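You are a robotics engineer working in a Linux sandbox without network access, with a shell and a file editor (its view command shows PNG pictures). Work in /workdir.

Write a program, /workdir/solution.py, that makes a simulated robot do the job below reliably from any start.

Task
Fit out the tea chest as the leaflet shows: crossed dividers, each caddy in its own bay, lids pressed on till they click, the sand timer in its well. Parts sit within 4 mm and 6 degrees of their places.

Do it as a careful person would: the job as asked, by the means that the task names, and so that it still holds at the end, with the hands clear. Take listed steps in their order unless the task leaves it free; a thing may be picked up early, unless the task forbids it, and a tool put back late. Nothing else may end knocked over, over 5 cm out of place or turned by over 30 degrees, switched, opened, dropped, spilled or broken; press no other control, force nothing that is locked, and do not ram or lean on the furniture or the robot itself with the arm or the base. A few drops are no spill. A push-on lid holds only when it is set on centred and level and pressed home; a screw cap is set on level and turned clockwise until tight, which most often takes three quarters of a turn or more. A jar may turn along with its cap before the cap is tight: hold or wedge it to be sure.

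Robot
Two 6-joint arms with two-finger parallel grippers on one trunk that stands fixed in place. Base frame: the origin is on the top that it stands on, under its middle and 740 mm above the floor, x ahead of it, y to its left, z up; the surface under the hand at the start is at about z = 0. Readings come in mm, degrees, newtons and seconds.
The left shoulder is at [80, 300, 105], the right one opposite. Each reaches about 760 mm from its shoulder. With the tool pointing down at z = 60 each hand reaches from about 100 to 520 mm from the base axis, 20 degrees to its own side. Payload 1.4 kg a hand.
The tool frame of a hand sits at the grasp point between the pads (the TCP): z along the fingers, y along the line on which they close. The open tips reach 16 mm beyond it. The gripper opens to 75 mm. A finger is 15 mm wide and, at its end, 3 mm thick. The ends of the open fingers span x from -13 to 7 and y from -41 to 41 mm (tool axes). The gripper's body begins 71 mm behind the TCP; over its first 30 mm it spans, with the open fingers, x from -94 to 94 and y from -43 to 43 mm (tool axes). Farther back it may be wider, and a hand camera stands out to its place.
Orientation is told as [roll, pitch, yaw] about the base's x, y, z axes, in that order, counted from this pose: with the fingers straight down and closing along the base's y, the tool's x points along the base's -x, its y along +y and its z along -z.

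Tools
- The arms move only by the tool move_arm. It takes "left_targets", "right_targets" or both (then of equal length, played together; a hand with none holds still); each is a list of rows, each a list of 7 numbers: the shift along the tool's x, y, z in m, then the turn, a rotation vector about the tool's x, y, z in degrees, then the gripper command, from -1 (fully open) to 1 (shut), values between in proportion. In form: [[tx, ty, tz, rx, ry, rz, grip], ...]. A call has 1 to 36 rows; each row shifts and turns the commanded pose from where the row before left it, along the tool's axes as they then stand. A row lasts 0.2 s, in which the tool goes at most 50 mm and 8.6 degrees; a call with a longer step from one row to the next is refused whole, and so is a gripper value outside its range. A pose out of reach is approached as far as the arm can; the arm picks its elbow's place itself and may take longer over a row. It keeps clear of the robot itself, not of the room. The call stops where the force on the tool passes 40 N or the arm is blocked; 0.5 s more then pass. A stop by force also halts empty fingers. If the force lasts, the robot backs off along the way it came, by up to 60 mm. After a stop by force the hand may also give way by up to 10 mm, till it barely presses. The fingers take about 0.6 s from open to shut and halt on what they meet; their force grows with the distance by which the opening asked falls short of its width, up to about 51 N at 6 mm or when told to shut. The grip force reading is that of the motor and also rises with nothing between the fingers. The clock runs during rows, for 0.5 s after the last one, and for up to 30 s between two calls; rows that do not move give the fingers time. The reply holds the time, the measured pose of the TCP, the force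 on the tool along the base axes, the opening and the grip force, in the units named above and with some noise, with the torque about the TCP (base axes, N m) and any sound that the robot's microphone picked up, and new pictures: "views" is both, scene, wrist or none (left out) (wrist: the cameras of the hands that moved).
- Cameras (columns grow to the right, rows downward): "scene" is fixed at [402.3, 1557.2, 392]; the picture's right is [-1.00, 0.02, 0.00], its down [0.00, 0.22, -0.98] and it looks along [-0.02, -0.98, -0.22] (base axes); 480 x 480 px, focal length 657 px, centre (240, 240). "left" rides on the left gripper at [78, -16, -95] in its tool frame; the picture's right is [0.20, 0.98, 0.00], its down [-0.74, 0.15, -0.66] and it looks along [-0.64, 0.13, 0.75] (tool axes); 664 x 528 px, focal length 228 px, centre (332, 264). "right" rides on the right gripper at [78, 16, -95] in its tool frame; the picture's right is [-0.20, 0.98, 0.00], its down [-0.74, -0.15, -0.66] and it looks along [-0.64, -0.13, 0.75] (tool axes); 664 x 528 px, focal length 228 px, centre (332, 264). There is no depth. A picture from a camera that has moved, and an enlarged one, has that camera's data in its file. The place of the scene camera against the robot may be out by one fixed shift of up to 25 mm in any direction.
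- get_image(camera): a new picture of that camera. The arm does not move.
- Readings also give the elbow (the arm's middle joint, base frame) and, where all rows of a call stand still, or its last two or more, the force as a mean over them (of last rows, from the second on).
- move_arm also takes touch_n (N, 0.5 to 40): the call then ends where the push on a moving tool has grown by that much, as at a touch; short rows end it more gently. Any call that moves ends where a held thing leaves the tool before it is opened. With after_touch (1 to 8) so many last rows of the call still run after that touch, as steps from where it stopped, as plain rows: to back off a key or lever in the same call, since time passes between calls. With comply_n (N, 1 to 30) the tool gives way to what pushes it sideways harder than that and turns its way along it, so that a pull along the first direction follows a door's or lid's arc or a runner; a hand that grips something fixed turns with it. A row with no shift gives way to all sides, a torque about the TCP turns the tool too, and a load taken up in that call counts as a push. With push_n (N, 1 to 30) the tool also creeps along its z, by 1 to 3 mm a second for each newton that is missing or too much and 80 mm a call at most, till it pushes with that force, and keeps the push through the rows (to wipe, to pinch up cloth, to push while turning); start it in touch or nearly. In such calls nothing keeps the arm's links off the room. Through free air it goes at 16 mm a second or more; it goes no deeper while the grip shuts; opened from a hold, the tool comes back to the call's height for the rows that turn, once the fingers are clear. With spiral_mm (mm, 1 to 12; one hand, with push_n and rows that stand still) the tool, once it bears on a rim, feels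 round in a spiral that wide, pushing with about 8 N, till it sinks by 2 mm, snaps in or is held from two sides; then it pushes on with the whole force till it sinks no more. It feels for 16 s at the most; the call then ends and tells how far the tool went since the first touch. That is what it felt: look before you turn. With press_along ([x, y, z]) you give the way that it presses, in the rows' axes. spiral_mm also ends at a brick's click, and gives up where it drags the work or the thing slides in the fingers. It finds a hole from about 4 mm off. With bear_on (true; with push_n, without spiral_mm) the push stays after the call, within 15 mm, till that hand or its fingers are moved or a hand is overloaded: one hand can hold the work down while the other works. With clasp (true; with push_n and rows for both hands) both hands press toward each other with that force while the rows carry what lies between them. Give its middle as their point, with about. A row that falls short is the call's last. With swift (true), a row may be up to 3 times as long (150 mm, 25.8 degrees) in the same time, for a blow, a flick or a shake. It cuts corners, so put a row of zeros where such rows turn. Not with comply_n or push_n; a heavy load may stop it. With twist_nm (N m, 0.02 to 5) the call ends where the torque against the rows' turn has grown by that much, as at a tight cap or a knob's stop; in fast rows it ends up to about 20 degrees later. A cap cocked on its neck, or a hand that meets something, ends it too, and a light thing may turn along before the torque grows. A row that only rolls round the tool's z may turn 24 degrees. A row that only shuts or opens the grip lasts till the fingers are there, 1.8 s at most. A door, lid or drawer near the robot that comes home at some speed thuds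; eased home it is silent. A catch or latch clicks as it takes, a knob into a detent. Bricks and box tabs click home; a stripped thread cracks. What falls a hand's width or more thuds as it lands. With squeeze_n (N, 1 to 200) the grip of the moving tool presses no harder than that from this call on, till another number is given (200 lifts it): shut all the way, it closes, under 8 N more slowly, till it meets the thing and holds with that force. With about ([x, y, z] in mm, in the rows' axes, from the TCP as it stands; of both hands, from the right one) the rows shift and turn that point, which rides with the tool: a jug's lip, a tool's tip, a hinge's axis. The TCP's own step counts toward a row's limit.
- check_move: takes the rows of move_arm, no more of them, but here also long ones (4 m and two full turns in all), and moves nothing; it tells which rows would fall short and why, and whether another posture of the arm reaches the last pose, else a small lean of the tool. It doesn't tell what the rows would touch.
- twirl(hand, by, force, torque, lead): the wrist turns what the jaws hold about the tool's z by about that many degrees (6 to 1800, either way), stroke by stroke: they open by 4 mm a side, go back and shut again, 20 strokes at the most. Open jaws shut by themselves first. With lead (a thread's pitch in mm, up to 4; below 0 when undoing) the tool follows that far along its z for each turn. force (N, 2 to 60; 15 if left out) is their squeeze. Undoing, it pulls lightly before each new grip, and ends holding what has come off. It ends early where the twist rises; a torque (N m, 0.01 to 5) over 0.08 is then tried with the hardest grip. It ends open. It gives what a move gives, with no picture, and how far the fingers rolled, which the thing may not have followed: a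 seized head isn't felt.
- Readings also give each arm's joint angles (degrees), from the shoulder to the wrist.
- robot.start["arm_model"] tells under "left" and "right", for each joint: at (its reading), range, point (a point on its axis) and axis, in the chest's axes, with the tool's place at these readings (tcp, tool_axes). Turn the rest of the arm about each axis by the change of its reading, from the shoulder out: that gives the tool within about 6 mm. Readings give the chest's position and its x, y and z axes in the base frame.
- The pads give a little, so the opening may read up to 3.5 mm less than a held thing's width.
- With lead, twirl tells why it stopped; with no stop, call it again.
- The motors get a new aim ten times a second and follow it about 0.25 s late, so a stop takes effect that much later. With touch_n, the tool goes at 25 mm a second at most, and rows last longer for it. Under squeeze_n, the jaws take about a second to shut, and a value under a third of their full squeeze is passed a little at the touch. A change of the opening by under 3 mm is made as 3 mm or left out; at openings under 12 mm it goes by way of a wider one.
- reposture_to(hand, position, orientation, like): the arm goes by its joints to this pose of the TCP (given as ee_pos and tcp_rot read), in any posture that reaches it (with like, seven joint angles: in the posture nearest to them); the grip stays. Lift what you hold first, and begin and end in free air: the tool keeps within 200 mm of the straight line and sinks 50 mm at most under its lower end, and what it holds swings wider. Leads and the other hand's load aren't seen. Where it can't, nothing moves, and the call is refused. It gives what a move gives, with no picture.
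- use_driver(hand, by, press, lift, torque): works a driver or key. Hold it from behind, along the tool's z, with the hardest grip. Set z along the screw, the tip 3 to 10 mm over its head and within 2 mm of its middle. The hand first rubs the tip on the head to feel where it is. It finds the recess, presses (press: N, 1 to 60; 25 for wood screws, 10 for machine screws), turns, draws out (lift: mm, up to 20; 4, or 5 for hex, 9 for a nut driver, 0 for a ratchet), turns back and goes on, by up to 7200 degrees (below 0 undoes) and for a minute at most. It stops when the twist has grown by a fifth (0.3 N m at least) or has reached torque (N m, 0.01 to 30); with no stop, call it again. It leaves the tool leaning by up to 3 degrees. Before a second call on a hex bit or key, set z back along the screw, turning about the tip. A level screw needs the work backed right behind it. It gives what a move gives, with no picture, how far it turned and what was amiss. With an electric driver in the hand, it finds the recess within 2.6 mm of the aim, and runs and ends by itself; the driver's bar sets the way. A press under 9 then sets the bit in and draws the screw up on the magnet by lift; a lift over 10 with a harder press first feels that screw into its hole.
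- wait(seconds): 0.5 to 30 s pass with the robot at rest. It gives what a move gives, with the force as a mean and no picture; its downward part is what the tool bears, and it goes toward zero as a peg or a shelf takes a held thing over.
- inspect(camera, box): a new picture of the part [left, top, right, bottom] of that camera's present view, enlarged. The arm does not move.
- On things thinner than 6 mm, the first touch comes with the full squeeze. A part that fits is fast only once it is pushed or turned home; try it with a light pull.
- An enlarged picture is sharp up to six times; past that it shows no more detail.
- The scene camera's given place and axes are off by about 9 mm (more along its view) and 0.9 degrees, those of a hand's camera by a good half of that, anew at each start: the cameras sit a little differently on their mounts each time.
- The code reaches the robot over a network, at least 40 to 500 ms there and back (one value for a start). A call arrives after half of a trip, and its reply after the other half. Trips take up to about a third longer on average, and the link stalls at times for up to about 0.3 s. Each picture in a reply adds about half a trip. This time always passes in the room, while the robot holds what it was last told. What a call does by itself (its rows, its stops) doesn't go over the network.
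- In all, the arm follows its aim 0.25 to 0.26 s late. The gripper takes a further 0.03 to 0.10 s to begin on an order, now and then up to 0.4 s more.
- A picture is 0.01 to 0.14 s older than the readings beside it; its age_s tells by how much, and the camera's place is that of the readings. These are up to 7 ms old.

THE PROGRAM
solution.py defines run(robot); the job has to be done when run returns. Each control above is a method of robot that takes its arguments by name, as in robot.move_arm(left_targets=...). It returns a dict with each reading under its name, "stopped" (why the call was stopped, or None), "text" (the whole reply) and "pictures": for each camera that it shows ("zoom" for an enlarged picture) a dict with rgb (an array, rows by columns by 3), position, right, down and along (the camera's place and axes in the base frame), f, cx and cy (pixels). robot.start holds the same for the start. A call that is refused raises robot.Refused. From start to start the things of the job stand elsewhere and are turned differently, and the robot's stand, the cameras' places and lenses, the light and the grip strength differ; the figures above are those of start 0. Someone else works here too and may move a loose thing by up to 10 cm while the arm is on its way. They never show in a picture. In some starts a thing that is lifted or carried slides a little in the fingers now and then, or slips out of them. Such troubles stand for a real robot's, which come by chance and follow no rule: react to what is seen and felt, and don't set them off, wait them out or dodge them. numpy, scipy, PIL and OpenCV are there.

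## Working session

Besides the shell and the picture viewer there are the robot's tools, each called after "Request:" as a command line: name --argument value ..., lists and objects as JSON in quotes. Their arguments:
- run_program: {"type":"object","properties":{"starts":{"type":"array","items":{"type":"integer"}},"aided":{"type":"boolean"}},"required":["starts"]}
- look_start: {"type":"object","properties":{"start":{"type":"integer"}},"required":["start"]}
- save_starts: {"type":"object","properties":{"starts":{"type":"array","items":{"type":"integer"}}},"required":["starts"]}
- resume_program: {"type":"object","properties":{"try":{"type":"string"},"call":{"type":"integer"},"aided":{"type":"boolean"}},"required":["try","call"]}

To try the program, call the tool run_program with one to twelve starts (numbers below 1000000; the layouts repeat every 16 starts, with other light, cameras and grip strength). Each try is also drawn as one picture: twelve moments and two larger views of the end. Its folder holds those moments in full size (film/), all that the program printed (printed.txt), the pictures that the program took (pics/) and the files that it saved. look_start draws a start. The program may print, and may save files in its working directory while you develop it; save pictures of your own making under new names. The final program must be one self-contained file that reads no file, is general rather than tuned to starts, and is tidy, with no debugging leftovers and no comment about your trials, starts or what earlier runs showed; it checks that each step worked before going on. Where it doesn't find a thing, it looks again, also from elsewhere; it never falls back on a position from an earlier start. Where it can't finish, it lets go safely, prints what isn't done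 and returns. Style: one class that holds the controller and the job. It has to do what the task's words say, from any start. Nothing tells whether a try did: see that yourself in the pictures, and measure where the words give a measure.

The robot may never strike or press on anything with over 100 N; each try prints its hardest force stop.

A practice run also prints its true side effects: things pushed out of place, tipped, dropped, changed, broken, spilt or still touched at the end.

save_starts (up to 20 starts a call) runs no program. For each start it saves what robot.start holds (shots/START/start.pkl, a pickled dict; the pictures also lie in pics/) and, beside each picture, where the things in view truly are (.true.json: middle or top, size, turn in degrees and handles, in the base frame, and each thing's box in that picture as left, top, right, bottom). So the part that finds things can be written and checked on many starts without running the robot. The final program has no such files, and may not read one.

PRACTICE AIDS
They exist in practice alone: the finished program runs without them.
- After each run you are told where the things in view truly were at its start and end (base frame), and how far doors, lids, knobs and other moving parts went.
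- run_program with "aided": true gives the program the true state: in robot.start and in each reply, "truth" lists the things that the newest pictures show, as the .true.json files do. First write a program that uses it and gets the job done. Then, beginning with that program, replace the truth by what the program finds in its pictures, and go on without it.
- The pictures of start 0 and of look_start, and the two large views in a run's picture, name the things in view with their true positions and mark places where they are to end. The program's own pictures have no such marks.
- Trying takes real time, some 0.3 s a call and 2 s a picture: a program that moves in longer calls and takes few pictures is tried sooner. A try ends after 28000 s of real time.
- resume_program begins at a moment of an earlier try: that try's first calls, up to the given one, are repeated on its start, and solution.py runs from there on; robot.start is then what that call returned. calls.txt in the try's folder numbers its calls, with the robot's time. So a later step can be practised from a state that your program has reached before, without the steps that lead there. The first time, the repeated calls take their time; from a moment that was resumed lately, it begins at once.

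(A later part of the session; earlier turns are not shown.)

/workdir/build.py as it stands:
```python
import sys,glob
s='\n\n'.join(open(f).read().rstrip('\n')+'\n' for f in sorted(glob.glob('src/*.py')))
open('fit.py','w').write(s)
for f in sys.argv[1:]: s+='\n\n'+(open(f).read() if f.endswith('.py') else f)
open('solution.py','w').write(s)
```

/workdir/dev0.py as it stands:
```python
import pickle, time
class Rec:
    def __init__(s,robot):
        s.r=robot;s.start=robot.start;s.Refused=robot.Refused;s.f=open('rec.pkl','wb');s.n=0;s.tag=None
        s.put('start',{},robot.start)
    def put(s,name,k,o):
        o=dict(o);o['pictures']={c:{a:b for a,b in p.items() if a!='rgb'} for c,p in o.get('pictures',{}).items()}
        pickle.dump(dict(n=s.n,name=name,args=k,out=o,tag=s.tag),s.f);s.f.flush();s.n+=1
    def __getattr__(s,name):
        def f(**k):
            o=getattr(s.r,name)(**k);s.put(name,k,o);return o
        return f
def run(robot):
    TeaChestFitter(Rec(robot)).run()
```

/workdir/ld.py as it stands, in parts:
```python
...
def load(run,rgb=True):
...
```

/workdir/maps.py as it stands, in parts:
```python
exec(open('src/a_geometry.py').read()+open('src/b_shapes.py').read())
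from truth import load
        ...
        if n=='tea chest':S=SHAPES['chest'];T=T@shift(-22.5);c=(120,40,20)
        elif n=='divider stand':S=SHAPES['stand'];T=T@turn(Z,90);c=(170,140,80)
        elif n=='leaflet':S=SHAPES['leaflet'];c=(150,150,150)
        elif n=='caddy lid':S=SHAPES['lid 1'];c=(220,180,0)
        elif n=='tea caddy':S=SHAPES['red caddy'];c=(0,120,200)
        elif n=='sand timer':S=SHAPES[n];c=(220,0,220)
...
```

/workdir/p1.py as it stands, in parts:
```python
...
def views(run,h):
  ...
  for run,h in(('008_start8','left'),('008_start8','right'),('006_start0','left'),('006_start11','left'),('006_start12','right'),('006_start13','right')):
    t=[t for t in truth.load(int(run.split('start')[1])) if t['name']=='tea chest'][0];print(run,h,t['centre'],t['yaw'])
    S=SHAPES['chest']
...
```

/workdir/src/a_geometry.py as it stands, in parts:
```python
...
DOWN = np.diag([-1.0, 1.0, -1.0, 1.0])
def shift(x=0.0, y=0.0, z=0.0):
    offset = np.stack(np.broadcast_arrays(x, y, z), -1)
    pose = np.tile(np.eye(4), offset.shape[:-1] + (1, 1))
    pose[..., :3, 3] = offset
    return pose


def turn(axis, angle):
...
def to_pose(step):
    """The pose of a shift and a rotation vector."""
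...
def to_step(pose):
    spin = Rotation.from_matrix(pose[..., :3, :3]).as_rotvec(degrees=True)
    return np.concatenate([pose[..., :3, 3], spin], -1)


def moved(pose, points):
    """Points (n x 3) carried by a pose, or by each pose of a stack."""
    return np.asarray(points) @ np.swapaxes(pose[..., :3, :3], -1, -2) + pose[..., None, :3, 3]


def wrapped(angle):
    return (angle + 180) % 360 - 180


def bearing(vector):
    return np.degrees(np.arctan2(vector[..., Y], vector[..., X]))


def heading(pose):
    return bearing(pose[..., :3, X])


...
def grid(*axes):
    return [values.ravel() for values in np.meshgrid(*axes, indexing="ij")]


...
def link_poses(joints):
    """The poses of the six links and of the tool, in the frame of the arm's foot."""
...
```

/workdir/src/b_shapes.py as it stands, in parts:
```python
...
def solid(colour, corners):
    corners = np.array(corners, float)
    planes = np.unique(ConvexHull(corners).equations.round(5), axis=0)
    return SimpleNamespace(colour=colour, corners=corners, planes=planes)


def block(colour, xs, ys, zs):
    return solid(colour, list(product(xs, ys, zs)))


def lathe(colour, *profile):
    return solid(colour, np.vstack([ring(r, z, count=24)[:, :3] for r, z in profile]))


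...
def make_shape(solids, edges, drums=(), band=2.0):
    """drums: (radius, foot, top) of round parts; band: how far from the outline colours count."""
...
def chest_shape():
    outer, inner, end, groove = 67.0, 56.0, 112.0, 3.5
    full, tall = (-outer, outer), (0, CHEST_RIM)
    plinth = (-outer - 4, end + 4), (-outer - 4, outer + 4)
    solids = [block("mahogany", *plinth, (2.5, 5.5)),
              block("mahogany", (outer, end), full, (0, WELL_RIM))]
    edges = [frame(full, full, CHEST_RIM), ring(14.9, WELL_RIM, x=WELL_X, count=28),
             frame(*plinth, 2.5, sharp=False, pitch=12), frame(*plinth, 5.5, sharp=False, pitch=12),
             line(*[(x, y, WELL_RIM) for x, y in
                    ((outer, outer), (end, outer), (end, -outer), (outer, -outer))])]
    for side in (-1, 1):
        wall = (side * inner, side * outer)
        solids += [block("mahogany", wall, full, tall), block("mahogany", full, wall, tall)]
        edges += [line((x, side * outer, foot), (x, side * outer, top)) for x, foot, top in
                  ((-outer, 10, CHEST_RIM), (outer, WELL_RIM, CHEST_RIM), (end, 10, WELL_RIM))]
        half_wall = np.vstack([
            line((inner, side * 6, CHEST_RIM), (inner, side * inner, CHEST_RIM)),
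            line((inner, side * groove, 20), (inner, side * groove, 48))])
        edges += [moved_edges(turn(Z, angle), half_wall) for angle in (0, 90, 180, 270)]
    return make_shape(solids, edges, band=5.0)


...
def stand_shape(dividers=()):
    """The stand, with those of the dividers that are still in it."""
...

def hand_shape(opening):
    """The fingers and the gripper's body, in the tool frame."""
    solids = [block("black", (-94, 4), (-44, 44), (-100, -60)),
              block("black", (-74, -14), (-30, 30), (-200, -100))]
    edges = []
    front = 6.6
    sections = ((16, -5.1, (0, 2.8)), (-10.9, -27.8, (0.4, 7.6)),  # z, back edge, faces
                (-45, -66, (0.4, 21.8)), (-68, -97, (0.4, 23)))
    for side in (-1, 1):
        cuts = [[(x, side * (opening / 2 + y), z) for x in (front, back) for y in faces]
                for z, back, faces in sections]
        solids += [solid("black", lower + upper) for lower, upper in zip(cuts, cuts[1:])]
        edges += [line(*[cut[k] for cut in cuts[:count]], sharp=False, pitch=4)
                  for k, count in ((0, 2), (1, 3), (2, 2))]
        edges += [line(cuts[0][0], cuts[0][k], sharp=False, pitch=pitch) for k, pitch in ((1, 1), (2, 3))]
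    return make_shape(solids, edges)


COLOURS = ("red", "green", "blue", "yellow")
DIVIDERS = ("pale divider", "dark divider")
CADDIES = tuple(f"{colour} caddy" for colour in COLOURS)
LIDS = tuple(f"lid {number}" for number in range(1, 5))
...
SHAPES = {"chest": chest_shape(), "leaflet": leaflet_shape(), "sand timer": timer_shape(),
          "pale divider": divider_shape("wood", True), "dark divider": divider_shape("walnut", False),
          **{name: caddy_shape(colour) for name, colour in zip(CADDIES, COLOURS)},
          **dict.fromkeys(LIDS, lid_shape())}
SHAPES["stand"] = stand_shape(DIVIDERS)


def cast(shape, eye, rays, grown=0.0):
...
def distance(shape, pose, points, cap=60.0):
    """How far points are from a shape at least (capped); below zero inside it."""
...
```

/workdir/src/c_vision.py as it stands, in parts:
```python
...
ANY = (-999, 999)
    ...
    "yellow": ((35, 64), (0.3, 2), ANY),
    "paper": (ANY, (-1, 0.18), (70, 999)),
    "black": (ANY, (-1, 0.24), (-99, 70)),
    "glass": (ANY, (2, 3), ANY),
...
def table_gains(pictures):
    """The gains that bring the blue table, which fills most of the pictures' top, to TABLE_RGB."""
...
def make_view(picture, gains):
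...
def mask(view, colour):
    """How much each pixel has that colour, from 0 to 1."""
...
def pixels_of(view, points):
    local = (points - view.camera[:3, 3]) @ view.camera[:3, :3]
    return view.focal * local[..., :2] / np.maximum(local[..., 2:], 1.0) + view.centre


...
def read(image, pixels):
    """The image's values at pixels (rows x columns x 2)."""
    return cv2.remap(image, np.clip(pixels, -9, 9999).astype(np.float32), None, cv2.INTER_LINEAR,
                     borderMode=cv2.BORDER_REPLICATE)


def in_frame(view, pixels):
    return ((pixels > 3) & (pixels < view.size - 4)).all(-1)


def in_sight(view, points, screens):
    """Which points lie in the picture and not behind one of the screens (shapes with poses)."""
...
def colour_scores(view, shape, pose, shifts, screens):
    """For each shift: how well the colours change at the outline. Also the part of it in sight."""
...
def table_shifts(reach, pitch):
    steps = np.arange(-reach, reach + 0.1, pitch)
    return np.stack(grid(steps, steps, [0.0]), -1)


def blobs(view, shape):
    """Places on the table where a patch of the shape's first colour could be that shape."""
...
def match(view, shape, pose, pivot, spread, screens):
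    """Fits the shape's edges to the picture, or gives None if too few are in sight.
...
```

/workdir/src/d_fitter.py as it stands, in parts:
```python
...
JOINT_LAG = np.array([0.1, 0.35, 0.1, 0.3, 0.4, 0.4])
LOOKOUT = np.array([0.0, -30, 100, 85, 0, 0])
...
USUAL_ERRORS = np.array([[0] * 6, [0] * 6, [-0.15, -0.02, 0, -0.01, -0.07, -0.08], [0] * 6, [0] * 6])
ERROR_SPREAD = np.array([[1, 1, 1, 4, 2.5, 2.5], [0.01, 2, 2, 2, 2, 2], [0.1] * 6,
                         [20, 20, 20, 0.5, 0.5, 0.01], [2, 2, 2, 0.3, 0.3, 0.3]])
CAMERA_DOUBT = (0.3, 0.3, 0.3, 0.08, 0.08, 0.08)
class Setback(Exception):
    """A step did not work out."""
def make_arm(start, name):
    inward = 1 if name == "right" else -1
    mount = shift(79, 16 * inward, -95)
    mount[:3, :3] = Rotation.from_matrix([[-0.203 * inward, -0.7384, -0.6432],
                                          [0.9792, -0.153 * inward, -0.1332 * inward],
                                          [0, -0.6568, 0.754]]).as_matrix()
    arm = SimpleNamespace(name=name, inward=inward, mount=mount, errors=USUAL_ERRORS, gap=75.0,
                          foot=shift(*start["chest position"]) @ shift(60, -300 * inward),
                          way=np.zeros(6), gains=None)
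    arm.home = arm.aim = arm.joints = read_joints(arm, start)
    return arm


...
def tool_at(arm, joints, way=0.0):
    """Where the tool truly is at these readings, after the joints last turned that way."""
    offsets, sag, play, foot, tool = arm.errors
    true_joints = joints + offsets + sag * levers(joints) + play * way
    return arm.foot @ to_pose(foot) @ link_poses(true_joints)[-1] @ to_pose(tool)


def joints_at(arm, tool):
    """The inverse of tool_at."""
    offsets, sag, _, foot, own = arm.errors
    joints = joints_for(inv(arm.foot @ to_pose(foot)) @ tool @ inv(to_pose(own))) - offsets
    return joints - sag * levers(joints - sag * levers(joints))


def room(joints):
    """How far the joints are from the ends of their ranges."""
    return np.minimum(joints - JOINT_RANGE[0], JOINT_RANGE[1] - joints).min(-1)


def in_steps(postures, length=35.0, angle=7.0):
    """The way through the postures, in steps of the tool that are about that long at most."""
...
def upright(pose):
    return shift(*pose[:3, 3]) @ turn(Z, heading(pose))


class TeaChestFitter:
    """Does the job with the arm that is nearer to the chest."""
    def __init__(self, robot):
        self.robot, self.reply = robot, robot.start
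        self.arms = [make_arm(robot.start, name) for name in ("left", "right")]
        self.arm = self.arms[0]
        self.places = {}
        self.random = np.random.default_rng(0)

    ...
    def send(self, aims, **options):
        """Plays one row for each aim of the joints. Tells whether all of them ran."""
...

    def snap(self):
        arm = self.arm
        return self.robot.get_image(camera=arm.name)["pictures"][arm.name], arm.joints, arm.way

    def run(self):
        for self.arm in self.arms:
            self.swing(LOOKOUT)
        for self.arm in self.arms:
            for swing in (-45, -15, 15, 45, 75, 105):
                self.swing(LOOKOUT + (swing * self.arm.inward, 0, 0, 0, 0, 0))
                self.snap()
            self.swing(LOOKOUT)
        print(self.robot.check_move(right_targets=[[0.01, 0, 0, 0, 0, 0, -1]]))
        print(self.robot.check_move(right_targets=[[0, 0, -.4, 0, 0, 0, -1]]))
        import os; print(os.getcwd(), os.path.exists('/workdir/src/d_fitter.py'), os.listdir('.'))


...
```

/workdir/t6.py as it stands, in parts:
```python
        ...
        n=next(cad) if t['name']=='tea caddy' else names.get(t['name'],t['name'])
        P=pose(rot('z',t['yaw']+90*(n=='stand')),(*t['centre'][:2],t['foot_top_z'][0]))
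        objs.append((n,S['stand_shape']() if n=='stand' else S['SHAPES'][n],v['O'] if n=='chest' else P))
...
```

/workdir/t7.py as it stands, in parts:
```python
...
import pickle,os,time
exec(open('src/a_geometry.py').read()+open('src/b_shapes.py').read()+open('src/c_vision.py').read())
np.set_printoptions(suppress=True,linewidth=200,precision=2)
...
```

View /workdir/v/a.png

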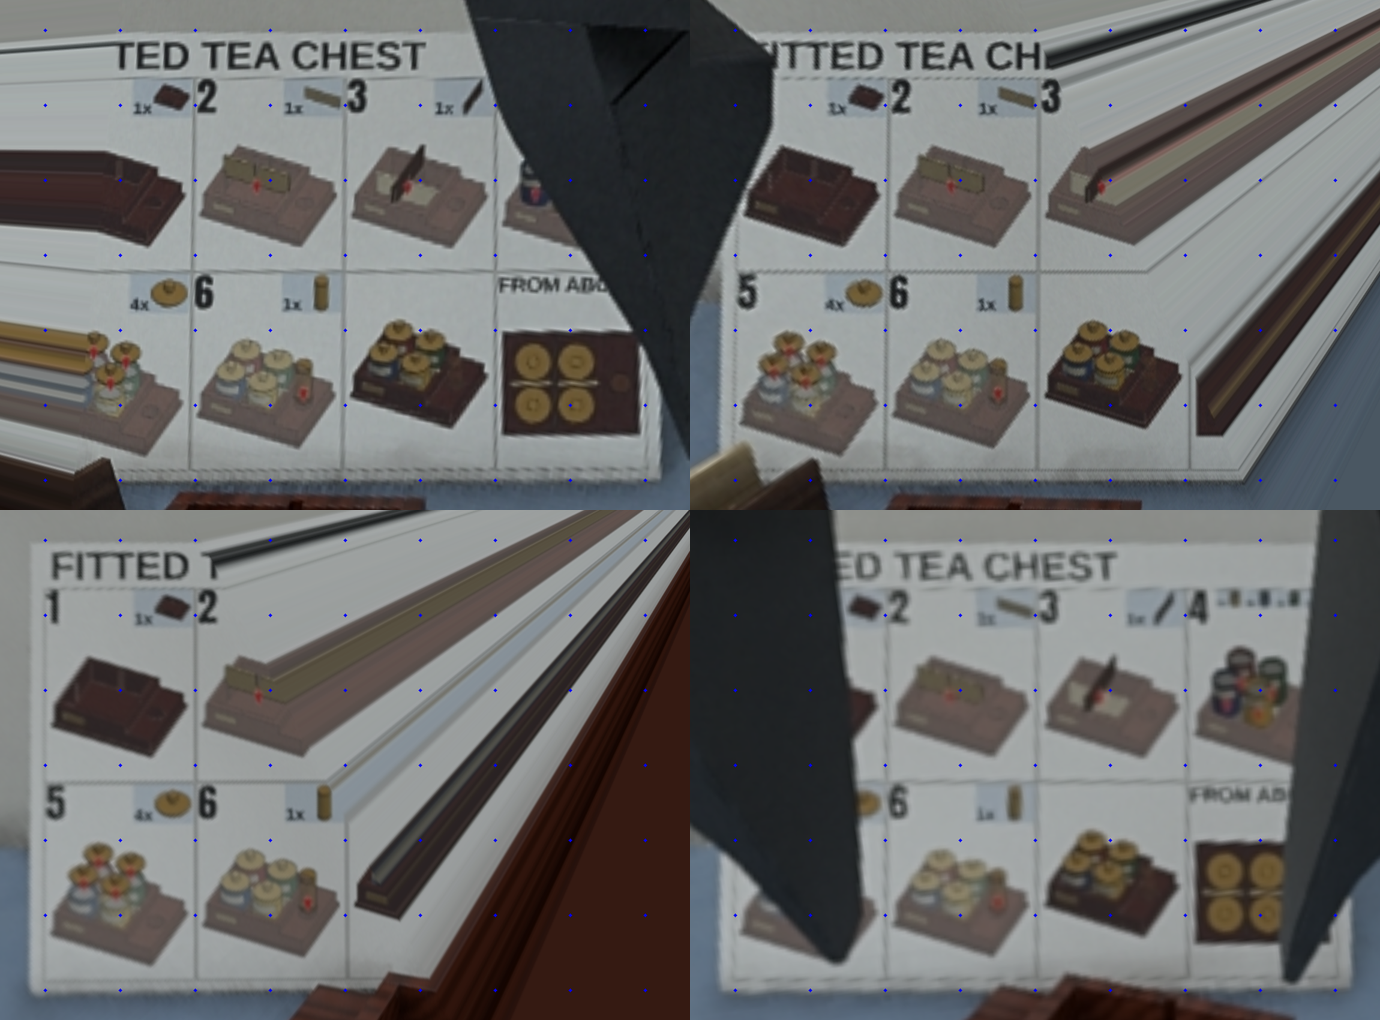

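```bash
cd /workdir; python - <<'E'
s=open('src/c_vision.py').read()
s=s.replace('''    "paper": (ANY, (-1, 0.18), (70, 999)),
''','''    "paper": (ANY, (-1, 0.16), (70, 999)),
    "ink": ((-40, 65), (0.14, 2), ANY),
''')
s+='''

def find_leaflet(views, chest, direction):
    """The pose beyond the chest at which the leaflet's eight drawings show best, and how well."""
    across, up, margin = grid(np.add.outer((-150, -50, 50, 150), (-20, 15)).ravel(), (60, 188), (-45, 50))
    ink, paper = (np.c_[across, 0.473 * way - 96, 0.881 * way + 2] for way in (up, up + margin))
    results = []
    for yaw in np.arange(direction - 180, direction, 4):
        poses = shift(*chest) @ turn(Z, yaw) @ shift(*grid(range(-300, 301, 12), range(180, 560, 10)))
        scores = np.zeros(len(poses))
        for view in views:
            dark, light = (pixels_of(view, moved(poses, spots)) for spots in (ink, paper))
            scores += (read(mask(view, "ink"), dark) * read(mask(view, "paper"), light)
                       * in_frame(view, dark) * in_frame(view, light)).mean(1) / len(views)
        results.append((poses[scores.argmax()], scores.max()))
    return max(results, key=lambda result: result[1])
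'''
open('src/c_vision.py','w').write(s)
s=open('src/b_shapes.py').read()
s=s.replace('''COLOURS = (''','''def finger_points(opening):
    """Points on the fingers' faces, closest together at the tips."""
    depth, part, face, side = grid((16, 11, 5, -2, -11, -22, -34, -45, -68), (0, 0.3, 0.65, 1),
                                   (0, 1), (-1, 1))
    back, thick = (np.interp(-depth, -FINGER[:, 0], FINGER[:, column]) for column in (1, 3))
    return np.c_[back + part * (FINGER_FRONT - back), side * (opening / 2 + face * thick), depth]


def robot_shape(idle_side):
    """The camera mast, the arms' feet and the arm that stays folded."""
    mast = [(x - 0.47 * z, y, z) for x in (-12, 30) for y in (-18, 18) for z in (30, 700)]
    solids = [lathe("black", (48, 0), (48, 35), (30, 75)), solid("black", mast)]
    solids += [block("black", (15, 105), (y - 45, y + 45), (0, 140)) for y in (-300, 300)]
    idle = (idle_side * 250, idle_side * 350)
    solids += [block("black", (-110, 110), idle, (100, 400)), block("black", (0, 290), idle, (215, 520))]
    return make_shape(solids, [np.zeros((0, 7))])


COLOURS = (''')
a=s.index('    front = 6.6');b=s.index('        solids += [solid("black", lower')
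s=s[:a]+'''    for side in (-1, 1):
        cuts = [[(x, side * (opening / 2 + y), z) for x in (FINGER_FRONT, back) for y in faces]
                for z, back, *faces in FINGER]
'''+s[b:]
s=s.replace('''def hand_shape(''','''# Cuts through a finger: the depth, the back edge, the inner and the outer face.
FINGER = np.array([(16, -5.1, 0, 2.8), (-10.9, -27.8, 0.4, 7.6), (-45, -66, 0.4, 21.8), (-68, -97, 0.4, 23)])
FINGER_FRONT = 6.6


def hand_shape(''')
s=s.replace('''SHAPES["stand"] = stand_shape(DIVIDERS)
''','''SHAPES["stand"] = stand_shape(DIVIDERS)
WALL = make_shape([block("paper", (-1500, 1500), (120, 900), (0, 900))], [np.zeros((0, 7))])
''')
open('src/b_shapes.py','w').write(s)
s=open('src/d_fitter.py').read()
s=s[:s.index('    def snap(self)')]
s=s.replace("        self.places = {}\n","        self.shapes, self.places = dict(SHAPES, wall=WALL), {}\n        self.load = self.hold = None\n")
s+='''    def clearance(self, joints, opening, spared=()):
        """The gaps that the fingers and the rest of the arm keep from all that is known."""
        arm = self.arm
        tool = tool_at(arm, joints)
        links = link_poses(joints + arm.errors[0])
        foot = tool @ inv(links[-1])
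        balls = [(tool, [(x, y, -85, 28) for x in (-72, -44, -16) for y in (-25, 25)]
                  + [(-44, 0, -130, 34), (-44, 0, -166, 36), (20, 0, -115, 14), (52, 0, -115, 18),
                     (87, 18 * arm.inward, -108, 19)]),
                 (foot @ links[3], [(0, 0, 0, 38), (35, 0, -65, 40), (70, 0, -65, 40)]),
                 (foot @ links[2], [(0, 0, z, 35) for z in range(0, 250, 50)])]
        middles = np.concatenate([moved(pose, np.array(rows)[:, :3]) for pose, rows in balls], -2)
        radii = np.array([row[3] for _, rows in balls for row in rows])
        points = np.concatenate([middles, moved(tool, finger_points(opening))], -2)
        gaps = self.gaps(points, spared)
        return gaps[..., len(radii):].min(-1), (gaps[..., :len(radii)] - radii).min(-1)

    def gaps(self, points, spared=()):
        return np.min([points[..., Z]] + [distance(self.shapes[name], pose, points, cap=80.0)
                                          for name, pose in self.places.items() if name not in spared], 0)

    # ------------------------------------------------------------------------ looking

    def snap(self):
        return self.robot.get_image(camera=self.arm.name)["pictures"][self.arm.name]

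    def look(self, picture=None):
        arm = self.arm
        view = make_view(picture or self.snap(), arm.gains)
        view.joints, view.way = arm.joints, arm.way
        view.hand = hand_shape(self.reply[f"{arm.name}_opening"])
        view.camera = self.tool() @ arm.mount
        return view

    def screens(self, view, name):
        """All that may hide the named thing."""
        tool = view.camera @ inv(self.arm.mount)
        poses = {**self.places, self.load: tool @ self.hold} if self.load else self.places
        return [(view.hand, tool)] + [(self.shapes[other], pose) for other, pose in poses.items()
                                      if other not in (name, "wall")]

    def fit(self, view, name, pose, pivot, spread):
        """Matches the thing in the picture. The result's merit counts both edges and colours."""
        shape, screens = self.shapes[name], self.screens(view, name)
        found = match(view, shape, pose, pivot, spread, screens)
        if not found:
            return SimpleNamespace(pose=pose, quality=0.0, merit=0.0, share=0.0, colour=0.0)
        found.colour = colour_scores(view, shape, found.pose, np.zeros((1, 3)), screens)[0][0]
        found.merit = found.quality * found.colour ** 0.5 * min(1, found.share / 0.6)
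        return found

    def guesses(self, view, name, spot, depths=(0,)):
        """The likeliest poses of the thing near a spot, going by colour. Depths are relative."""
        shape, screens = self.shapes[name], self.screens(view, name)
        ray = np.append(spot, 0) - view.camera[:3, 3]
        shifts = table_shifts(0.5 * shape.radius, 1.5 * shape.band)
        shifts = np.vstack([shifts + depth * ray for depth in depths])
        results = []
        for yaw in range(0, 360, 360 if shape.drums else 15):
            pose = shift(*spot) @ turn(Z, yaw)
            scores, share = colour_scores(view, shape, pose, shifts, screens)
            results.append((scores.max() * min(1, share / 0.6), shift(*shifts[scores.argmax()]) @ pose))
        return [pose for score, pose in sorted(results, key=lambda result: -result[0])[:4] if score > 0.2]

    def vacant(self, name, spot):
        """Whether the thing could stand there, given what is known to stand elsewhere."""
        return (self.gaps(np.array([[*spot, 10.0]]), [name])[0] > 5
                and norm(spot - self.arm.foot[:2, 3]) < 880)

    def find(self, name, views):
        """Looks for the thing all over the pictures and notes its place. Tells whether it is there."""
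        shape = self.shapes[name]
        spots = [(view, spot) for view in views for spot in blobs(view, shape) if self.vacant(name, spot)
                 and in_sight(view, np.array([[*spot, shape.height]]), self.screens(view, name))[0]]
        spots.sort(key=lambda pair: norm(pair[0].camera[:2, 3] - pair[1]))
        tried, results = [], []
        for view, spot in spots:
            if sum(norm(spot - other) < shape.radius for other in tried) < 3:
                tried.append(spot)
                results += [self.fit(view, name, pose, pose, (3, 3, 1, 0.3, 0.3, 0.01 if shape.drums else 4))
                            for pose in self.guesses(view, name, spot)]
        for found in results:
            scores, shares = zip(*[colour_scores(view, shape, found.pose, table_shifts(4, 2),
                                                 self.screens(view, name)) for view in views])
            weights = np.square(shares)
            found.belief = found.quality * np.max(scores, 1) @ weights / (weights.sum() + 0.1)
        self.report(name, results)
        best = max(results, key=lambda found: found.belief, default=None)
        if best is None or best.belief < 0.25:
            return False
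        self.places[name] = upright(best.pose)
        return True

    # ------------------------------------------------------------------------ getting to know the table

    def look_out(self, swing):
        self.swing(LOOKOUT + (swing, 0, 0, 0, 0, 0))
        return self.look()

    def first_looks(self):
        """Learns the camera's colours and mount. Gives the best sight of the chest, if any."""
        arm = self.arm
        sights = []
        for swing in (0, 25, 50):
            self.swing(LOOKOUT + (swing * arm.inward, 0, 0, 0, 0, 0))
            picture = self.snap()
            arm.gains = table_gains([picture]) if arm.gains is None else arm.gains
            view = self.look(picture)
            fingers = match(view, view.hand, self.tool(), view.camera, (5, 5, 5, 0.4, 0.4, 0.4), [])
            view.mount = inv(fingers.pose) @ view.camera
            for spot in blobs(view, self.shapes["chest"]):
                for pose in self.guesses(view, "chest", spot, depths=(-0.15, 0, 0.15)):
                    ray = moved(pose, [self.shapes["chest"].middle])[0] - view.camera[:3, 3]
                    pivot = (shift(*view.camera[:3, 3] + ray) @ turn(Z, bearing(ray))
                             @ turn(Y, np.degrees(np.arcsin(-ray[Z] / norm(ray)))))
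                    sights.append((view, self.fit(view, "chest", pose, pivot, (25, 4, 4, 4, 4, 4))))
            arm.views.append(view)
        arm.mount = arm.mount @ to_pose(np.median([to_step(inv(arm.mount) @ view.mount) for view in arm.views], 0))
        self.swing(LOOKOUT)
        return max(sights, key=lambda pair: pair[1].merit * pair[1].quality * pair[1].share, default=None)

    def calibrate(self, sights):
        """Finds the arm's errors that make all sights of the chest agree on one level pose."""
        arm = self.arm
        joints, ways = (np.array([getattr(view, key) for view, _ in sights]) for key in ("joints", "way"))
        seen, anchors, roots = (np.array([getattr(found, key) for _, found in sights])
                                for key in ("seen", "anchor", "root"))
        chest = shift(z=-self.places["chest"][Z, 3]) @ upright(self.places["chest"])
        home = (arm.foot @ link_poses(arm.home)[-1])[:3, 3]

        def misfits(values):
            arm.errors = USUAL_ERRORS + ERROR_SPREAD * values[3:].reshape(-1, 6)
            self.places["chest"] = chest @ shift(*10 * values[:2]) @ turn(Z, values[2])
            measured = tool_at(arm, joints, ways) @ arm.mount @ seen
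            steps = (roots @ to_step(inv(measured) @ self.places["chest"] @ anchors)[..., None])[..., 0]
            steps /= (1 + (steps ** 2).sum(1, keepdims=True) / 20) ** 0.25
            self.misfit = norm(steps, axis=1)
            return np.r_[steps.ravel(), values[3:], (tool_at(arm, arm.home)[:3, 3] - home) / 4]

        start = np.r_[0, 0, 0, ((arm.errors - USUAL_ERRORS) / ERROR_SPREAD).ravel()]
        misfits(least_squares(misfits, start, max_nfev=60).x)
        for view in arm.views:
            view.camera = tool_at(arm, view.joints, view.way) @ arm.mount

    def chest_viewpoints(self, count):
        """Postures that see the chest from well above, as unlike each other as can be."""
        arm, middle = self.arm, moved(self.places["chest"], [self.shapes["chest"].middle])[0]
        swing = bearing(middle - arm.foot[:3, 3])
        joints = self.random.uniform((swing - 45, -30, 35, 20, -25, -105), (swing + 45, 50, 130, 84, 25, 105),
                                     (20000, 6))
        tools = tool_at(arm, joints)
        x, y, z = moved(inv(tools @ arm.mount), [middle])[:, 0].T
        joints = joints[(abs(x) < 0.6 * z) & (abs(y / z + 0.5) < 0.2) & (z > 150) & (z < 300)
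                        & (tools[:, Z, 3] > 140)]
        joints = joints[np.minimum(*self.clearance(joints, 75)) > 35]
        chosen = [arm.joints]
        for _ in range(count):
            apart = norm((joints[:, None] - chosen) / (40, 25, 30, 25, 25, 70), axis=2)
            chosen.append(joints[apart.min(1).argmax()])
        return sorted(chosen[1:], key=lambda posture: posture[5] % 360 if posture[5] > 0 else 180 - posture[5])

    def survey(self):
        """Chooses the arm, learns its errors and finds the things."""
        firsts = []
        for self.arm in self.arms:
            self.swing(LOOKOUT)
        for self.arm in self.arms:
            firsts.append(self.first_looks())
        best = max((pair[1] for pair in firsts if pair), key=lambda found: found.merit, default=None)
        if best is None:
            raise Setback("the chest was not found")
        index = int(best.pose[Y, 3] < 0)
        arm = self.arm = self.arms[index]
        self.shapes["robot"], self.places["robot"] = robot_shape(arm.inward), np.eye(4)
        sights = []

        def learn(view, found):
            if found.quality > 0.7 and found.share > 0.45:
                found.seen = inv(view.camera) @ found.pose @ found.anchor
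                doubt = 100 * to_step(inv(found.seen) @ to_pose(np.diag(CAMERA_DOUBT) / 100) @ found.seen)
                found.root = np.linalg.cholesky(inv(2 * inv(found.firmness) + doubt.T @ doubt)).T
                sights.append((view, found))
                self.calibrate(sights)

        def sight(view):
            learn(view, self.fit(view, "chest", self.places["chest"], view.camera, (5, 5, 5, 1.5, 1.5, 1.5)))

        self.places["chest"] = firsts[index][1].pose
        learn(*firsts[index])
        arm.views += [self.look_out(swing * arm.inward) for swing in (-25, 75, 100)]
        for view in arm.views:
            if view is not firsts[index][0]:
                sight(view)
        chest = self.places["chest"][:2, 3]
        direction = bearing(chest - arm.foot[:2, 3])
        facing = sorted(arm.views, key=lambda view: abs(view.joints[0] - direction))[:3]
        pose, score = find_leaflet(facing, chest, direction)
        self.note('leaflet', score)
        if score > 0.15:
            self.places["leaflet"] = self.places["wall"] = pose
        for posture in self.chest_viewpoints(8):
            self.travel(posture)
            arm.views.append(self.look())
            sight(arm.views[-1])
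        for name in (*CADDIES, "stand", "sand timer", *LIDS):
            self.find(name, arm.views)

    def lowest(self, tool):
        """The height of the lowest point of the hand and of its load."""
        points = [finger_points(self.arm.gap), [(100, 0, -95)]]
        if self.load:
            points.append(moved(self.hold, self.shapes[self.load].corners))
        return moved(tool, np.vstack(points))[..., Z].min(-1)

    def way_up(self, joints):
        """Postures that lift the hand straight up over all the parts; it tips where it must."""
        tool, postures = tool_at(self.arm, joints), [joints]
        pivot = shift(*tool[:3, 3]) @ turn(Z, joints[0])
        tip, back = grid(np.arange(0, 40, 2), np.arange(0, 100, 5))
        for rise in range(15, 200, 15):
            if self.lowest(tool_at(self.arm, postures[-1])) > 118:
                break
            options = joints_at(self.arm, pivot @ shift(-back, 0, rise) @ turn(Y, -tip) @ inv(pivot) @ tool)
            postures.append(options[np.argmin(tip + back - 100 * np.minimum(room(options), 0))])
        return postures

    def travel(self, joints):
        """Goes up, across and down to the posture, drawing the arm in as far as the way needs."""
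        up, down = self.way_up(self.arm.aim), self.way_up(joints)[::-1]
        routes = []
        for fold in (0, 0.15, 0.3, 0.5, 0.75, 1):
            route = [end + fold * (LOOKOUT - end) * (0, 1, 1, 1, 1, 0) for end in (up[-1], down[0])]
            steps = in_steps([up[-1], *route, down[0]])
            gaps = np.minimum(np.minimum(*self.clearance(steps, self.arm.gap)),
                              self.lowest(tool_at(self.arm, steps)) - 90)
            routes.append((np.maximum(25 - gaps, 0).max() + 3 * fold, route))
        self.swing(*up[1:], *min(routes, key=lambda pair: pair[0])[1], *down)

    def run(self):
        self.survey()


def run(robot):
    TeaChestFitter(robot).run()
'''
s=s.replace("way=np.zeros(6), gains=None)","way=np.zeros(6), gains=None, views=[])")
open('src/d_fitter.py','w').write(s)
E
head -12 dev0.py > dev.py; cat >> dev.py <<'E'
np.set_printoptions(suppress=True,linewidth=200,precision=2)
def true_places(T):
    out={};lids=0
    for t in T:
        n=t['name'];P=shift(*t['centre'][:2],t['foot_top_z'][0])@turn(Z,t['yaw'])
        k={'tea chest':'chest','divider stand':'stand','caddy lid':'lid','tea caddy':'caddy'}.get(n,n)
        if k=='chest':P=P@shift(-22.5)
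        if k=='stand':P=P@turn(Z,90)
        out.setdefault(k,[]).append(P)
    return out
class Dev(TeaChestFitter):
    def __init__(s,robot):
        super().__init__(robot);s.logf=open('log.txt','w');s.t0=time.process_time()
    def note(s,*a):
        print(f'[{s.robot.n} {time.process_time()-s.t0:.0f}s]',*[f'{x:.2f}' if isinstance(x,(float,np.floating)) else x for x in a],file=s.logf,flush=True)
    def err(s,name,P):
        k='lid' if name in LIDS else 'caddy' if name in CADDIES else name
        c=true_places(s.robot.truths).get(k)
        if not c: return None
        T=min(c,key=lambda T:norm(T[:3,3]-P[:3,3]));return np.r_[P[:3,3]-T[:3,3],wrapped(heading(P)-heading(T))].round(1)
    def report(s,name,R):
        R=sorted(R,key=lambda f:-f.belief);E=[s.err(name,f.pose) for f in R]
        bad=[(f,e) for f,e in zip(R,E) if e is None or norm(e[:2])>20 or(not s.shapes[name].drums and abs(e[3])>10)]
        s.note('find',name,len(R),*[f'| b{f.belief:.2f} q{f.quality:.2f} c{f.colour:.2f} {e}' for f,e in list(zip(R,E))[:1]+bad[:1]])
    def survey(s):
        super().survey()
        s.note('misfit',s.misfit);s.note('errors',*s.arm.errors);s.note('chest',s.err('chest',s.places['chest']),'leaflet',s.err('leaflet',s.places['leaflet']))
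class Rec2(Rec):
    truths=()
    def put(s,name,k,o):
        s.truths=list(o.get('truth',[]))+[t for t in s.truths if t not in o.get('truth',[])];super().put(name,k,o)
def run(robot):
    Dev(Rec2(robot)).run()
E
python build.py dev.py
```

```text
(no output)
```

Request:
run_program --starts '[0,12]' --aided true

```text
start 0: the program ran to its end; ended at 66 s after 38 calls; force stops 0; side effects: none; picture: runs/009_start0/film.png
truly, at the start (base frame, mm): tea chest middle [379.0, 189.0, 26.0], turned -127.0 degrees; pale divider middle [559.0, 328.0, 30.0], turned -56.0 degrees; dark divider middle [516.0, 299.0, 30.0], turned -56.0 degrees; tea caddy middle [247.0, 308.0, 37.0], turned -170.0 degrees; tea caddy middle [174.0, 206.0, 37.0], turned 58.0 degrees; tea caddy middle [267.0, -2.0, 37.0], turned -145.0 degrees; tea caddy middle [213.0, 93.0, 37.0], turned 163.0 degrees; sand timer middle [136.0, -17.0, 39.0], turned 28.0 degrees; caddy lid middle [349.0, 409.0, 14.0], turned -52.0 degrees; caddy lid middle [642.0, 593.0, 14.0], turned 68.0 degrees; caddy lid middle [486.0, 459.0, 14.0], turned 160.0 degrees; caddy lid middle [465.0, 578.0, 14.0], turned -58.0 degrees; divider stand middle [537.0, 314.0, 10.0], turned -146.0 degrees; leaflet middle [603.0, 70.0, 133.0], turned -124.0 degrees
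truly, at the end (base frame, mm): tea chest middle [379.0, 189.0, 26.0], turned -127.0 degrees; pale divider middle [559.0, 328.0, 30.0], turned -56.0 degrees; dark divider middle [516.0, 299.0, 30.0], turned -56.0 degrees; tea caddy middle [247.0, 308.0, 37.0], turned -170.0 degrees; tea caddy middle [174.0, 206.0, 37.0], turned 58.0 degrees; tea caddy middle [267.0, -2.0, 37.0], turned -145.0 degrees; tea caddy middle [213.0, 93.0, 37.0], turned 163.0 degrees; sand timer middle [136.0, -17.0, 39.0], turned 28.0 degrees; caddy lid middle [349.0, 409.0, 14.0], turned -52.0 degrees; caddy lid middle [642.0, 593.0, 14.0], turned 68.0 degrees; caddy lid middle [486.0, 459.0, 14.0], turned 160.0 degrees; caddy lid middle [465.0, 578.0, 14.0], turned -58.0 degrees; divider stand middle [537.0, 314.0, 10.0], turned -146.0 degrees; leaflet middle [603.0, 70.0, 133.0], turned -124.0 degrees

start 12: the program ran to its end; ended at 64 s after 38 calls; force stops 0; side effects: none; picture: runs/009_start12/film.png
truly, at the start (base frame, mm): tea chest middle [365.0, -134.0, 26.0], turned 87.0 degrees; pale divider middle [236.0, 44.0, 30.0], turned 41.0 degrees; dark divider middle [270.0, 6.0, 30.0], turned 41.0 degrees; tea caddy middle [514.0, -248.0, 37.0], turned -13.0 degrees; tea caddy middle [586.0, -436.0, 37.0], turned -115.0 degrees; tea caddy middle [342.0, -433.0, 37.0], turned 99.0 degrees; tea caddy middle [629.0, -267.0, 37.0], turned 57.0 degrees; sand timer middle [468.0, -360.0, 39.0], turned -147.0 degrees; caddy lid middle [285.0, 145.0, 14.0], turned 140.0 degrees; caddy lid middle [86.0, 102.0, 14.0], turned -69.0 degrees; caddy lid middle [-14.0, 141.0, 14.0], turned -2.0 degrees; caddy lid middle [32.0, -149.0, 14.0], turned 36.0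 degrees; divider stand middle [253.0, 25.0, 10.0], turned -49.0 degrees; leaflet middle [638.0, -36.0, 133.0], turned -47.0 degrees
truly, at the end (base frame, mm): tea chest middle [365.0, -134.0, 26.0], turned 87.0 degrees; pale divider middle [236.0, 44.0, 30.0], turned 41.0 degrees; dark divider middle [270.0, 6.0, 30.0], turned 41.0 degrees; tea caddy middle [514.0, -248.0, 37.0], turned -13.0 degrees; tea caddy middle [586.0, -436.0, 37.0], turned -115.0 degrees; tea caddy middle [342.0, -433.0, 37.0], turned 99.0 degrees; tea caddy middle [629.0, -267.0, 37.0], turned 57.0 degrees; sand timer middle [468.0, -360.0, 39.0], turned -147.0 degrees; caddy lid middle [285.0, 145.0, 14.0], turned 140.0 degrees; caddy lid middle [86.0, 102.0, 14.0], turned -69.0 degrees; caddy lid middle [-14.0, 141.0, 14.0], turned -2.0 degrees; caddy lid middle [32.0, -149.0, 14.0], turned 36.0 degrees; divider stand middle [253.0, 25.0, 10.0], turned -49.0 degrees; leaflet middle [638.0, -36.0, 133.0], turned -47.0 degrees
```

```bash
cd /workdir; cat runs/009*/log.txt
```

```text
[23 6s] leaflet 0.59
[39 9s] find red caddy 3 | b0.36 q0.99 c0.74 [ -0.2  -1.   -1.3 170. ]
[39 9s] find green caddy 4 | b0.51 q0.91 c0.58 [  0.9  -2.1  -2.1 -58. ] | b0.03 q0.31 c0.31 [ 22.9 -16.9   0.1 -58. ]
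[39 9s] find blue caddy 6 | b0.50 q0.80 c0.78 [  2.3  -3.5  -2.6 145. ]
[39 10s] find yellow caddy 5 | b0.46 q0.98 c0.48 [   1.6   -2.3   -1.9 -163. ] | b0.10 q0.35 c0.26 [104.4 107.    0.4 170. ]
[39 14s] find stand 19 | b0.65 q0.98 c0.80 [ 1.2 -0.7  0.1  0.1] | b0.22 q0.62 c0.43 [-41.7 -29.7   0.  179.8]
[39 15s] find sand timer 31 | b0.54 q0.97 c0.59 [  0.2  -3.   -0.8 -28. ] | b0.12 q0.55 c0.25 [239.2 525.4   0.1 -28. ]
[39 15s] find lid 1 15 | b0.65 q0.89 c0.63 [ 5.4  1.  -1.1 52. ] | b0.05 q0.43 c0.01 [-193.  -508.7   -1.    52. ]
[39 16s] find lid 2 12 | b0.56 q0.93 c0.46 [   2.6   -1.4   -0.4 -160. ] | b0.05 q0.43 c0.01 [-193.  -508.7   -1.    52. ]
[39 16s] find lid 3 9 | b0.47 q0.85 c0.72 [ 2.4  2.2 -0.1 58. ] | b0.05 q0.43 c0.01 [-193.  -508.7   -1.    52. ]
[39 17s] find lid 4 6 | b0.36 q0.93 c0.19 [  8.5   2.7  -0.8 -68. ] | b0.05 q0.43 c0.01 [-193.  -508.7   -1.    52. ]
[39 17s] misfit [0.89 1.   0.93 1.27 2.02 1.53 1.27 1.82 2.26 1.15 1.57 1.94 1.37]
[39 17s] errors [-0.02  0.32 -0.46  1.14  0.42 -0.34] [ 0.    0.75  1.15  0.78  2.42 -0.  ] [-0.09 -0.05 -0.04 -0.06 -0.05 -0.01] [ 3.65 -1.1  -2.74  0.13 -0.84 -0.  ] [-0.48 -0.21 -1.34  0.12 -0.11  0.01]
[39 17s] chest [0.3 0.1 0.  0.5] leaflet [  0.3 -17.1   0.    0.4]
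[23 8s] leaflet 0.50
[39 11s] find red caddy 4 | b0.27 q0.89 c0.57 [ 8.8  1.2 -0.7 13. ] | b0.04 q0.38 c0.21 [ 24.  -16.4   0.5  13. ]
[39 11s] find green caddy 4 | b0.10 q0.64 c0.26 [-18.3   4.3   0.4 115. ] | b0.08 q0.49 c0.25 [ 43.8 -19.7  -0.7 115. ]
[39 12s] find blue caddy 3 | b0.49 q0.73 c0.61 [  3.   -4.4  -2.4 -99. ]
[39 12s] find yellow caddy 5 | b0.29 q0.97 c0.67 [ 10.4   0.4   0.1 -57. ] | b0.08 q0.39 c0.24 [-303.4  292.7   -0.2  -99. ]
[39 16s] find stand 16 | b0.47 q0.85 c0.73 [ 4.6  2.3  0.3 -0.1] | b0.18 q0.80 c0.24 [  3.9   1.3   0.7 179.9]
[39 17s] find sand timer 19 | b0.36 q0.99 c0.09 [  1.6  -9.5  -0.5 147. ] | b0.10 q0.53 c0.24 [-383.6  379.6    0.2  147. ]
[39 17s] find lid 1 12 | b0.59 q0.80 c0.87 [  4.6   4.1  -0.7 -36. ] | b0.03 q0.39 c0.17 [ 550.4 -249.9    0.9  -36. ]
[39 18s] find lid 2 9 | b0.42 q0.88 c0.66 [   3.1    0.1   -0.1 -140. ] | b0.03 q0.39 c0.17 [ 550.4 -249.9    0.9  -36. ]
[39 18s] find lid 3 6 | b0.40 q0.87 c0.55 [ 7.1  6.5 -0.4 69. ] | b0.03 q0.39 c0.17 [ 550.4 -249.9    0.9  -36. ]
[39 18s] find lid 4 3 | b0.10 q0.50 c0.37 [1.8 4.  0.2 2. ] | b0.03 q0.39 c0.17 [ 550.4 -249.9    0.9  -36. ]
[39 18s] misfit [2.34 2.22 1.85 2.12 4.72 4.62 3.92 1.47 3.58 7.7  0.89 2.69 3.26 2.68]
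[39 18s] errors [ 0.03 -0.04 -1.25  6.93 -1.75 -2.06] [ 0.    0.24  3.93 -1.12  1.    0.  ] [-0.1  -0.18 -0.02  0.12 -0.08 -0.06] [26.59  2.2  -4.41 -0.46 -0.06  0.  ] [-0.04  0.88 -0.31  0.02 -0.2   0.01]
[39 18s] chest [ 1.8 -0.9  0.  -0.2] leaflet [40.5 -3.   0.  -0.5]
```

```bash
cd /workdir; cat > e3.py <<'E'
def run(robot):
    s=Dev(Rec2(robot));a=s.arm;a.gap=0
    T=shift(380,500,110)@turn(Z,30)@turn(Y,-15)@turn(Z,30)@DOWN;q=joints_at(a,T);s.swing(q)
    s.robot.tag='ramp'
    for k in [*range(1,9),*range(7,-9,-1),*range(-7,9)]: s.send([q+k*.12]*2)
    s.robot.tag='wait'
    for k in range(4): s.robot.wait(seconds=2)
    s.robot.tag='again'
    for k in range(8): s.swing(joints_at(a,shift(z=15)@T)+(.5,0,0,-1,1.5,1.5),q)
    s.robot.tag='dither'
    for k in range(8):
        d=s.random.choice([-1,1],6)*JOINT_LAG*3
        s.send([q+d*(-.8)**i for i in range(10)]+[q,q])
    s.robot.tag='down'
    T=shift(z=-85)@T
    s.swing(*joints_at(a,shift(z=np.arange(80,-1,-10))@T))
    for z in range(2,22,2): s.send([joints_at(a,shift(z=-z)@T)]*3)
    s.robot.tag='touch'
    for n in(4,8):
        s.swing(joints_at(a,shift(z=10)@T));s.swing(joints_at(a,T))
        s.send(joints_at(a,shift(z=-np.arange(2,30,2))@T),touch_n=n);print(s.reply['stopped'])
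        s.send([a.aim]*3);s.swing(joints_at(a,shift(z=10)@T));s.swing(joints_at(a,T))
    s.robot.tag='push'
    for n in(8,25):
        s.send([a.aim]*15,push_n=n);print(s.reply['stopped'],{k:v for k,v in s.reply.items() if k not in robot.start})
        s.send([a.aim]*3)
    a.aim=a.joints;s.swing(joints_at(a,shift(z=20)@T));s.swing(joints_at(a,T))
    print(s.robot.get_image(camera='left').keys())
E
python build.py dev.py e3.py
```

```text
(no output)
```

Request:
run_program --starts '[13]' --aided true

```text
start 13: the program ran to its end; ended at 147 s after 91 calls; force stops 0; side effects: none; picture: runs/010_start13/film.png
truly, at the start (base frame, mm): tea chest middle [350.0, -206.0, 26.0], turned 178.0 degrees; pale divider middle [315.0, -5.0, 30.0], turned 4.0 degrees; dark divider middle [318.0, -56.0, 30.0], turned 4.0 degrees; tea caddy middle [214.0, -494.0, 37.0], turned 49.0 degrees; tea caddy middle [339.0, -488.0, 37.0], turned 75.0 degrees; tea caddy middle [300.0, -344.0, 37.0], turned 172.0 degrees; tea caddy middle [545.0, -589.0, 37.0], turned 6.0 degrees; sand timer middle [428.0, -416.0, 39.0], turned -26.0 degrees; caddy lid middle [220.0, 159.0, 14.0], turned -90.0 degrees; caddy lid middle [327.0, 169.0, 14.0], turned 3.0 degrees; caddy lid middle [494.0, -68.0, 14.0], turned -147.0 degrees; caddy lid middle [170.0, -40.0, 14.0], turned -148.0 degrees; leaflet middle [660.0, -312.0, 133.0], turned -93.0 degrees; divider stand middle [316.0, -30.0, 10.0], turned -86.0 degrees
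truly, at the end (base frame, mm): tea chest middle [350.0, -206.0, 26.0], turned 178.0 degrees; pale divider middle [315.0, -5.0, 30.0], turned 4.0 degrees; dark divider middle [318.0, -56.0, 30.0], turned 4.0 degrees; tea caddy middle [214.0, -494.0, 37.0], turned 49.0 degrees; tea caddy middle [339.0, -488.0, 37.0], turned 75.0 degrees; tea caddy middle [300.0, -344.0, 37.0], turned 172.0 degrees; tea caddy middle [545.0, -589.0, 37.0], turned 6.0 degrees; sand timer middle [428.0, -416.0, 39.0], turned -26.0 degrees; caddy lid middle [220.0, 159.0, 14.0], turned -90.0 degrees; caddy lid middle [327.0, 169.0, 14.0], turned 3.0 degrees; caddy lid middle [494.0, -68.0, 14.0], turned -147.0 degrees; caddy lid middle [170.0, -40.0, 14.0], turned -148.0 degrees; leaflet middle [660.0, -312.0, 133.0], turned -93.0 degrees; divider stand middle [316.0, -30.0, 10.0], turned -86.0 degrees
None
None
None {'left_mean force': [0.01, -0.19, 0.91], 'right_mean force': [-0.16, 0.06, -0.08], "left joints allow a turn about the tool's z of": [150.0, -90.0]}
None {'left_mean force': [-1.24, -0.61, 0.67], 'right_mean force': [-0.36, -0.07, -0.05], "left joints allow a turn about the tool's z of": [150.0, -90.0]}
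dict_keys(['stopped', 'text', 'taken', 'truth', 'pictures'])
```

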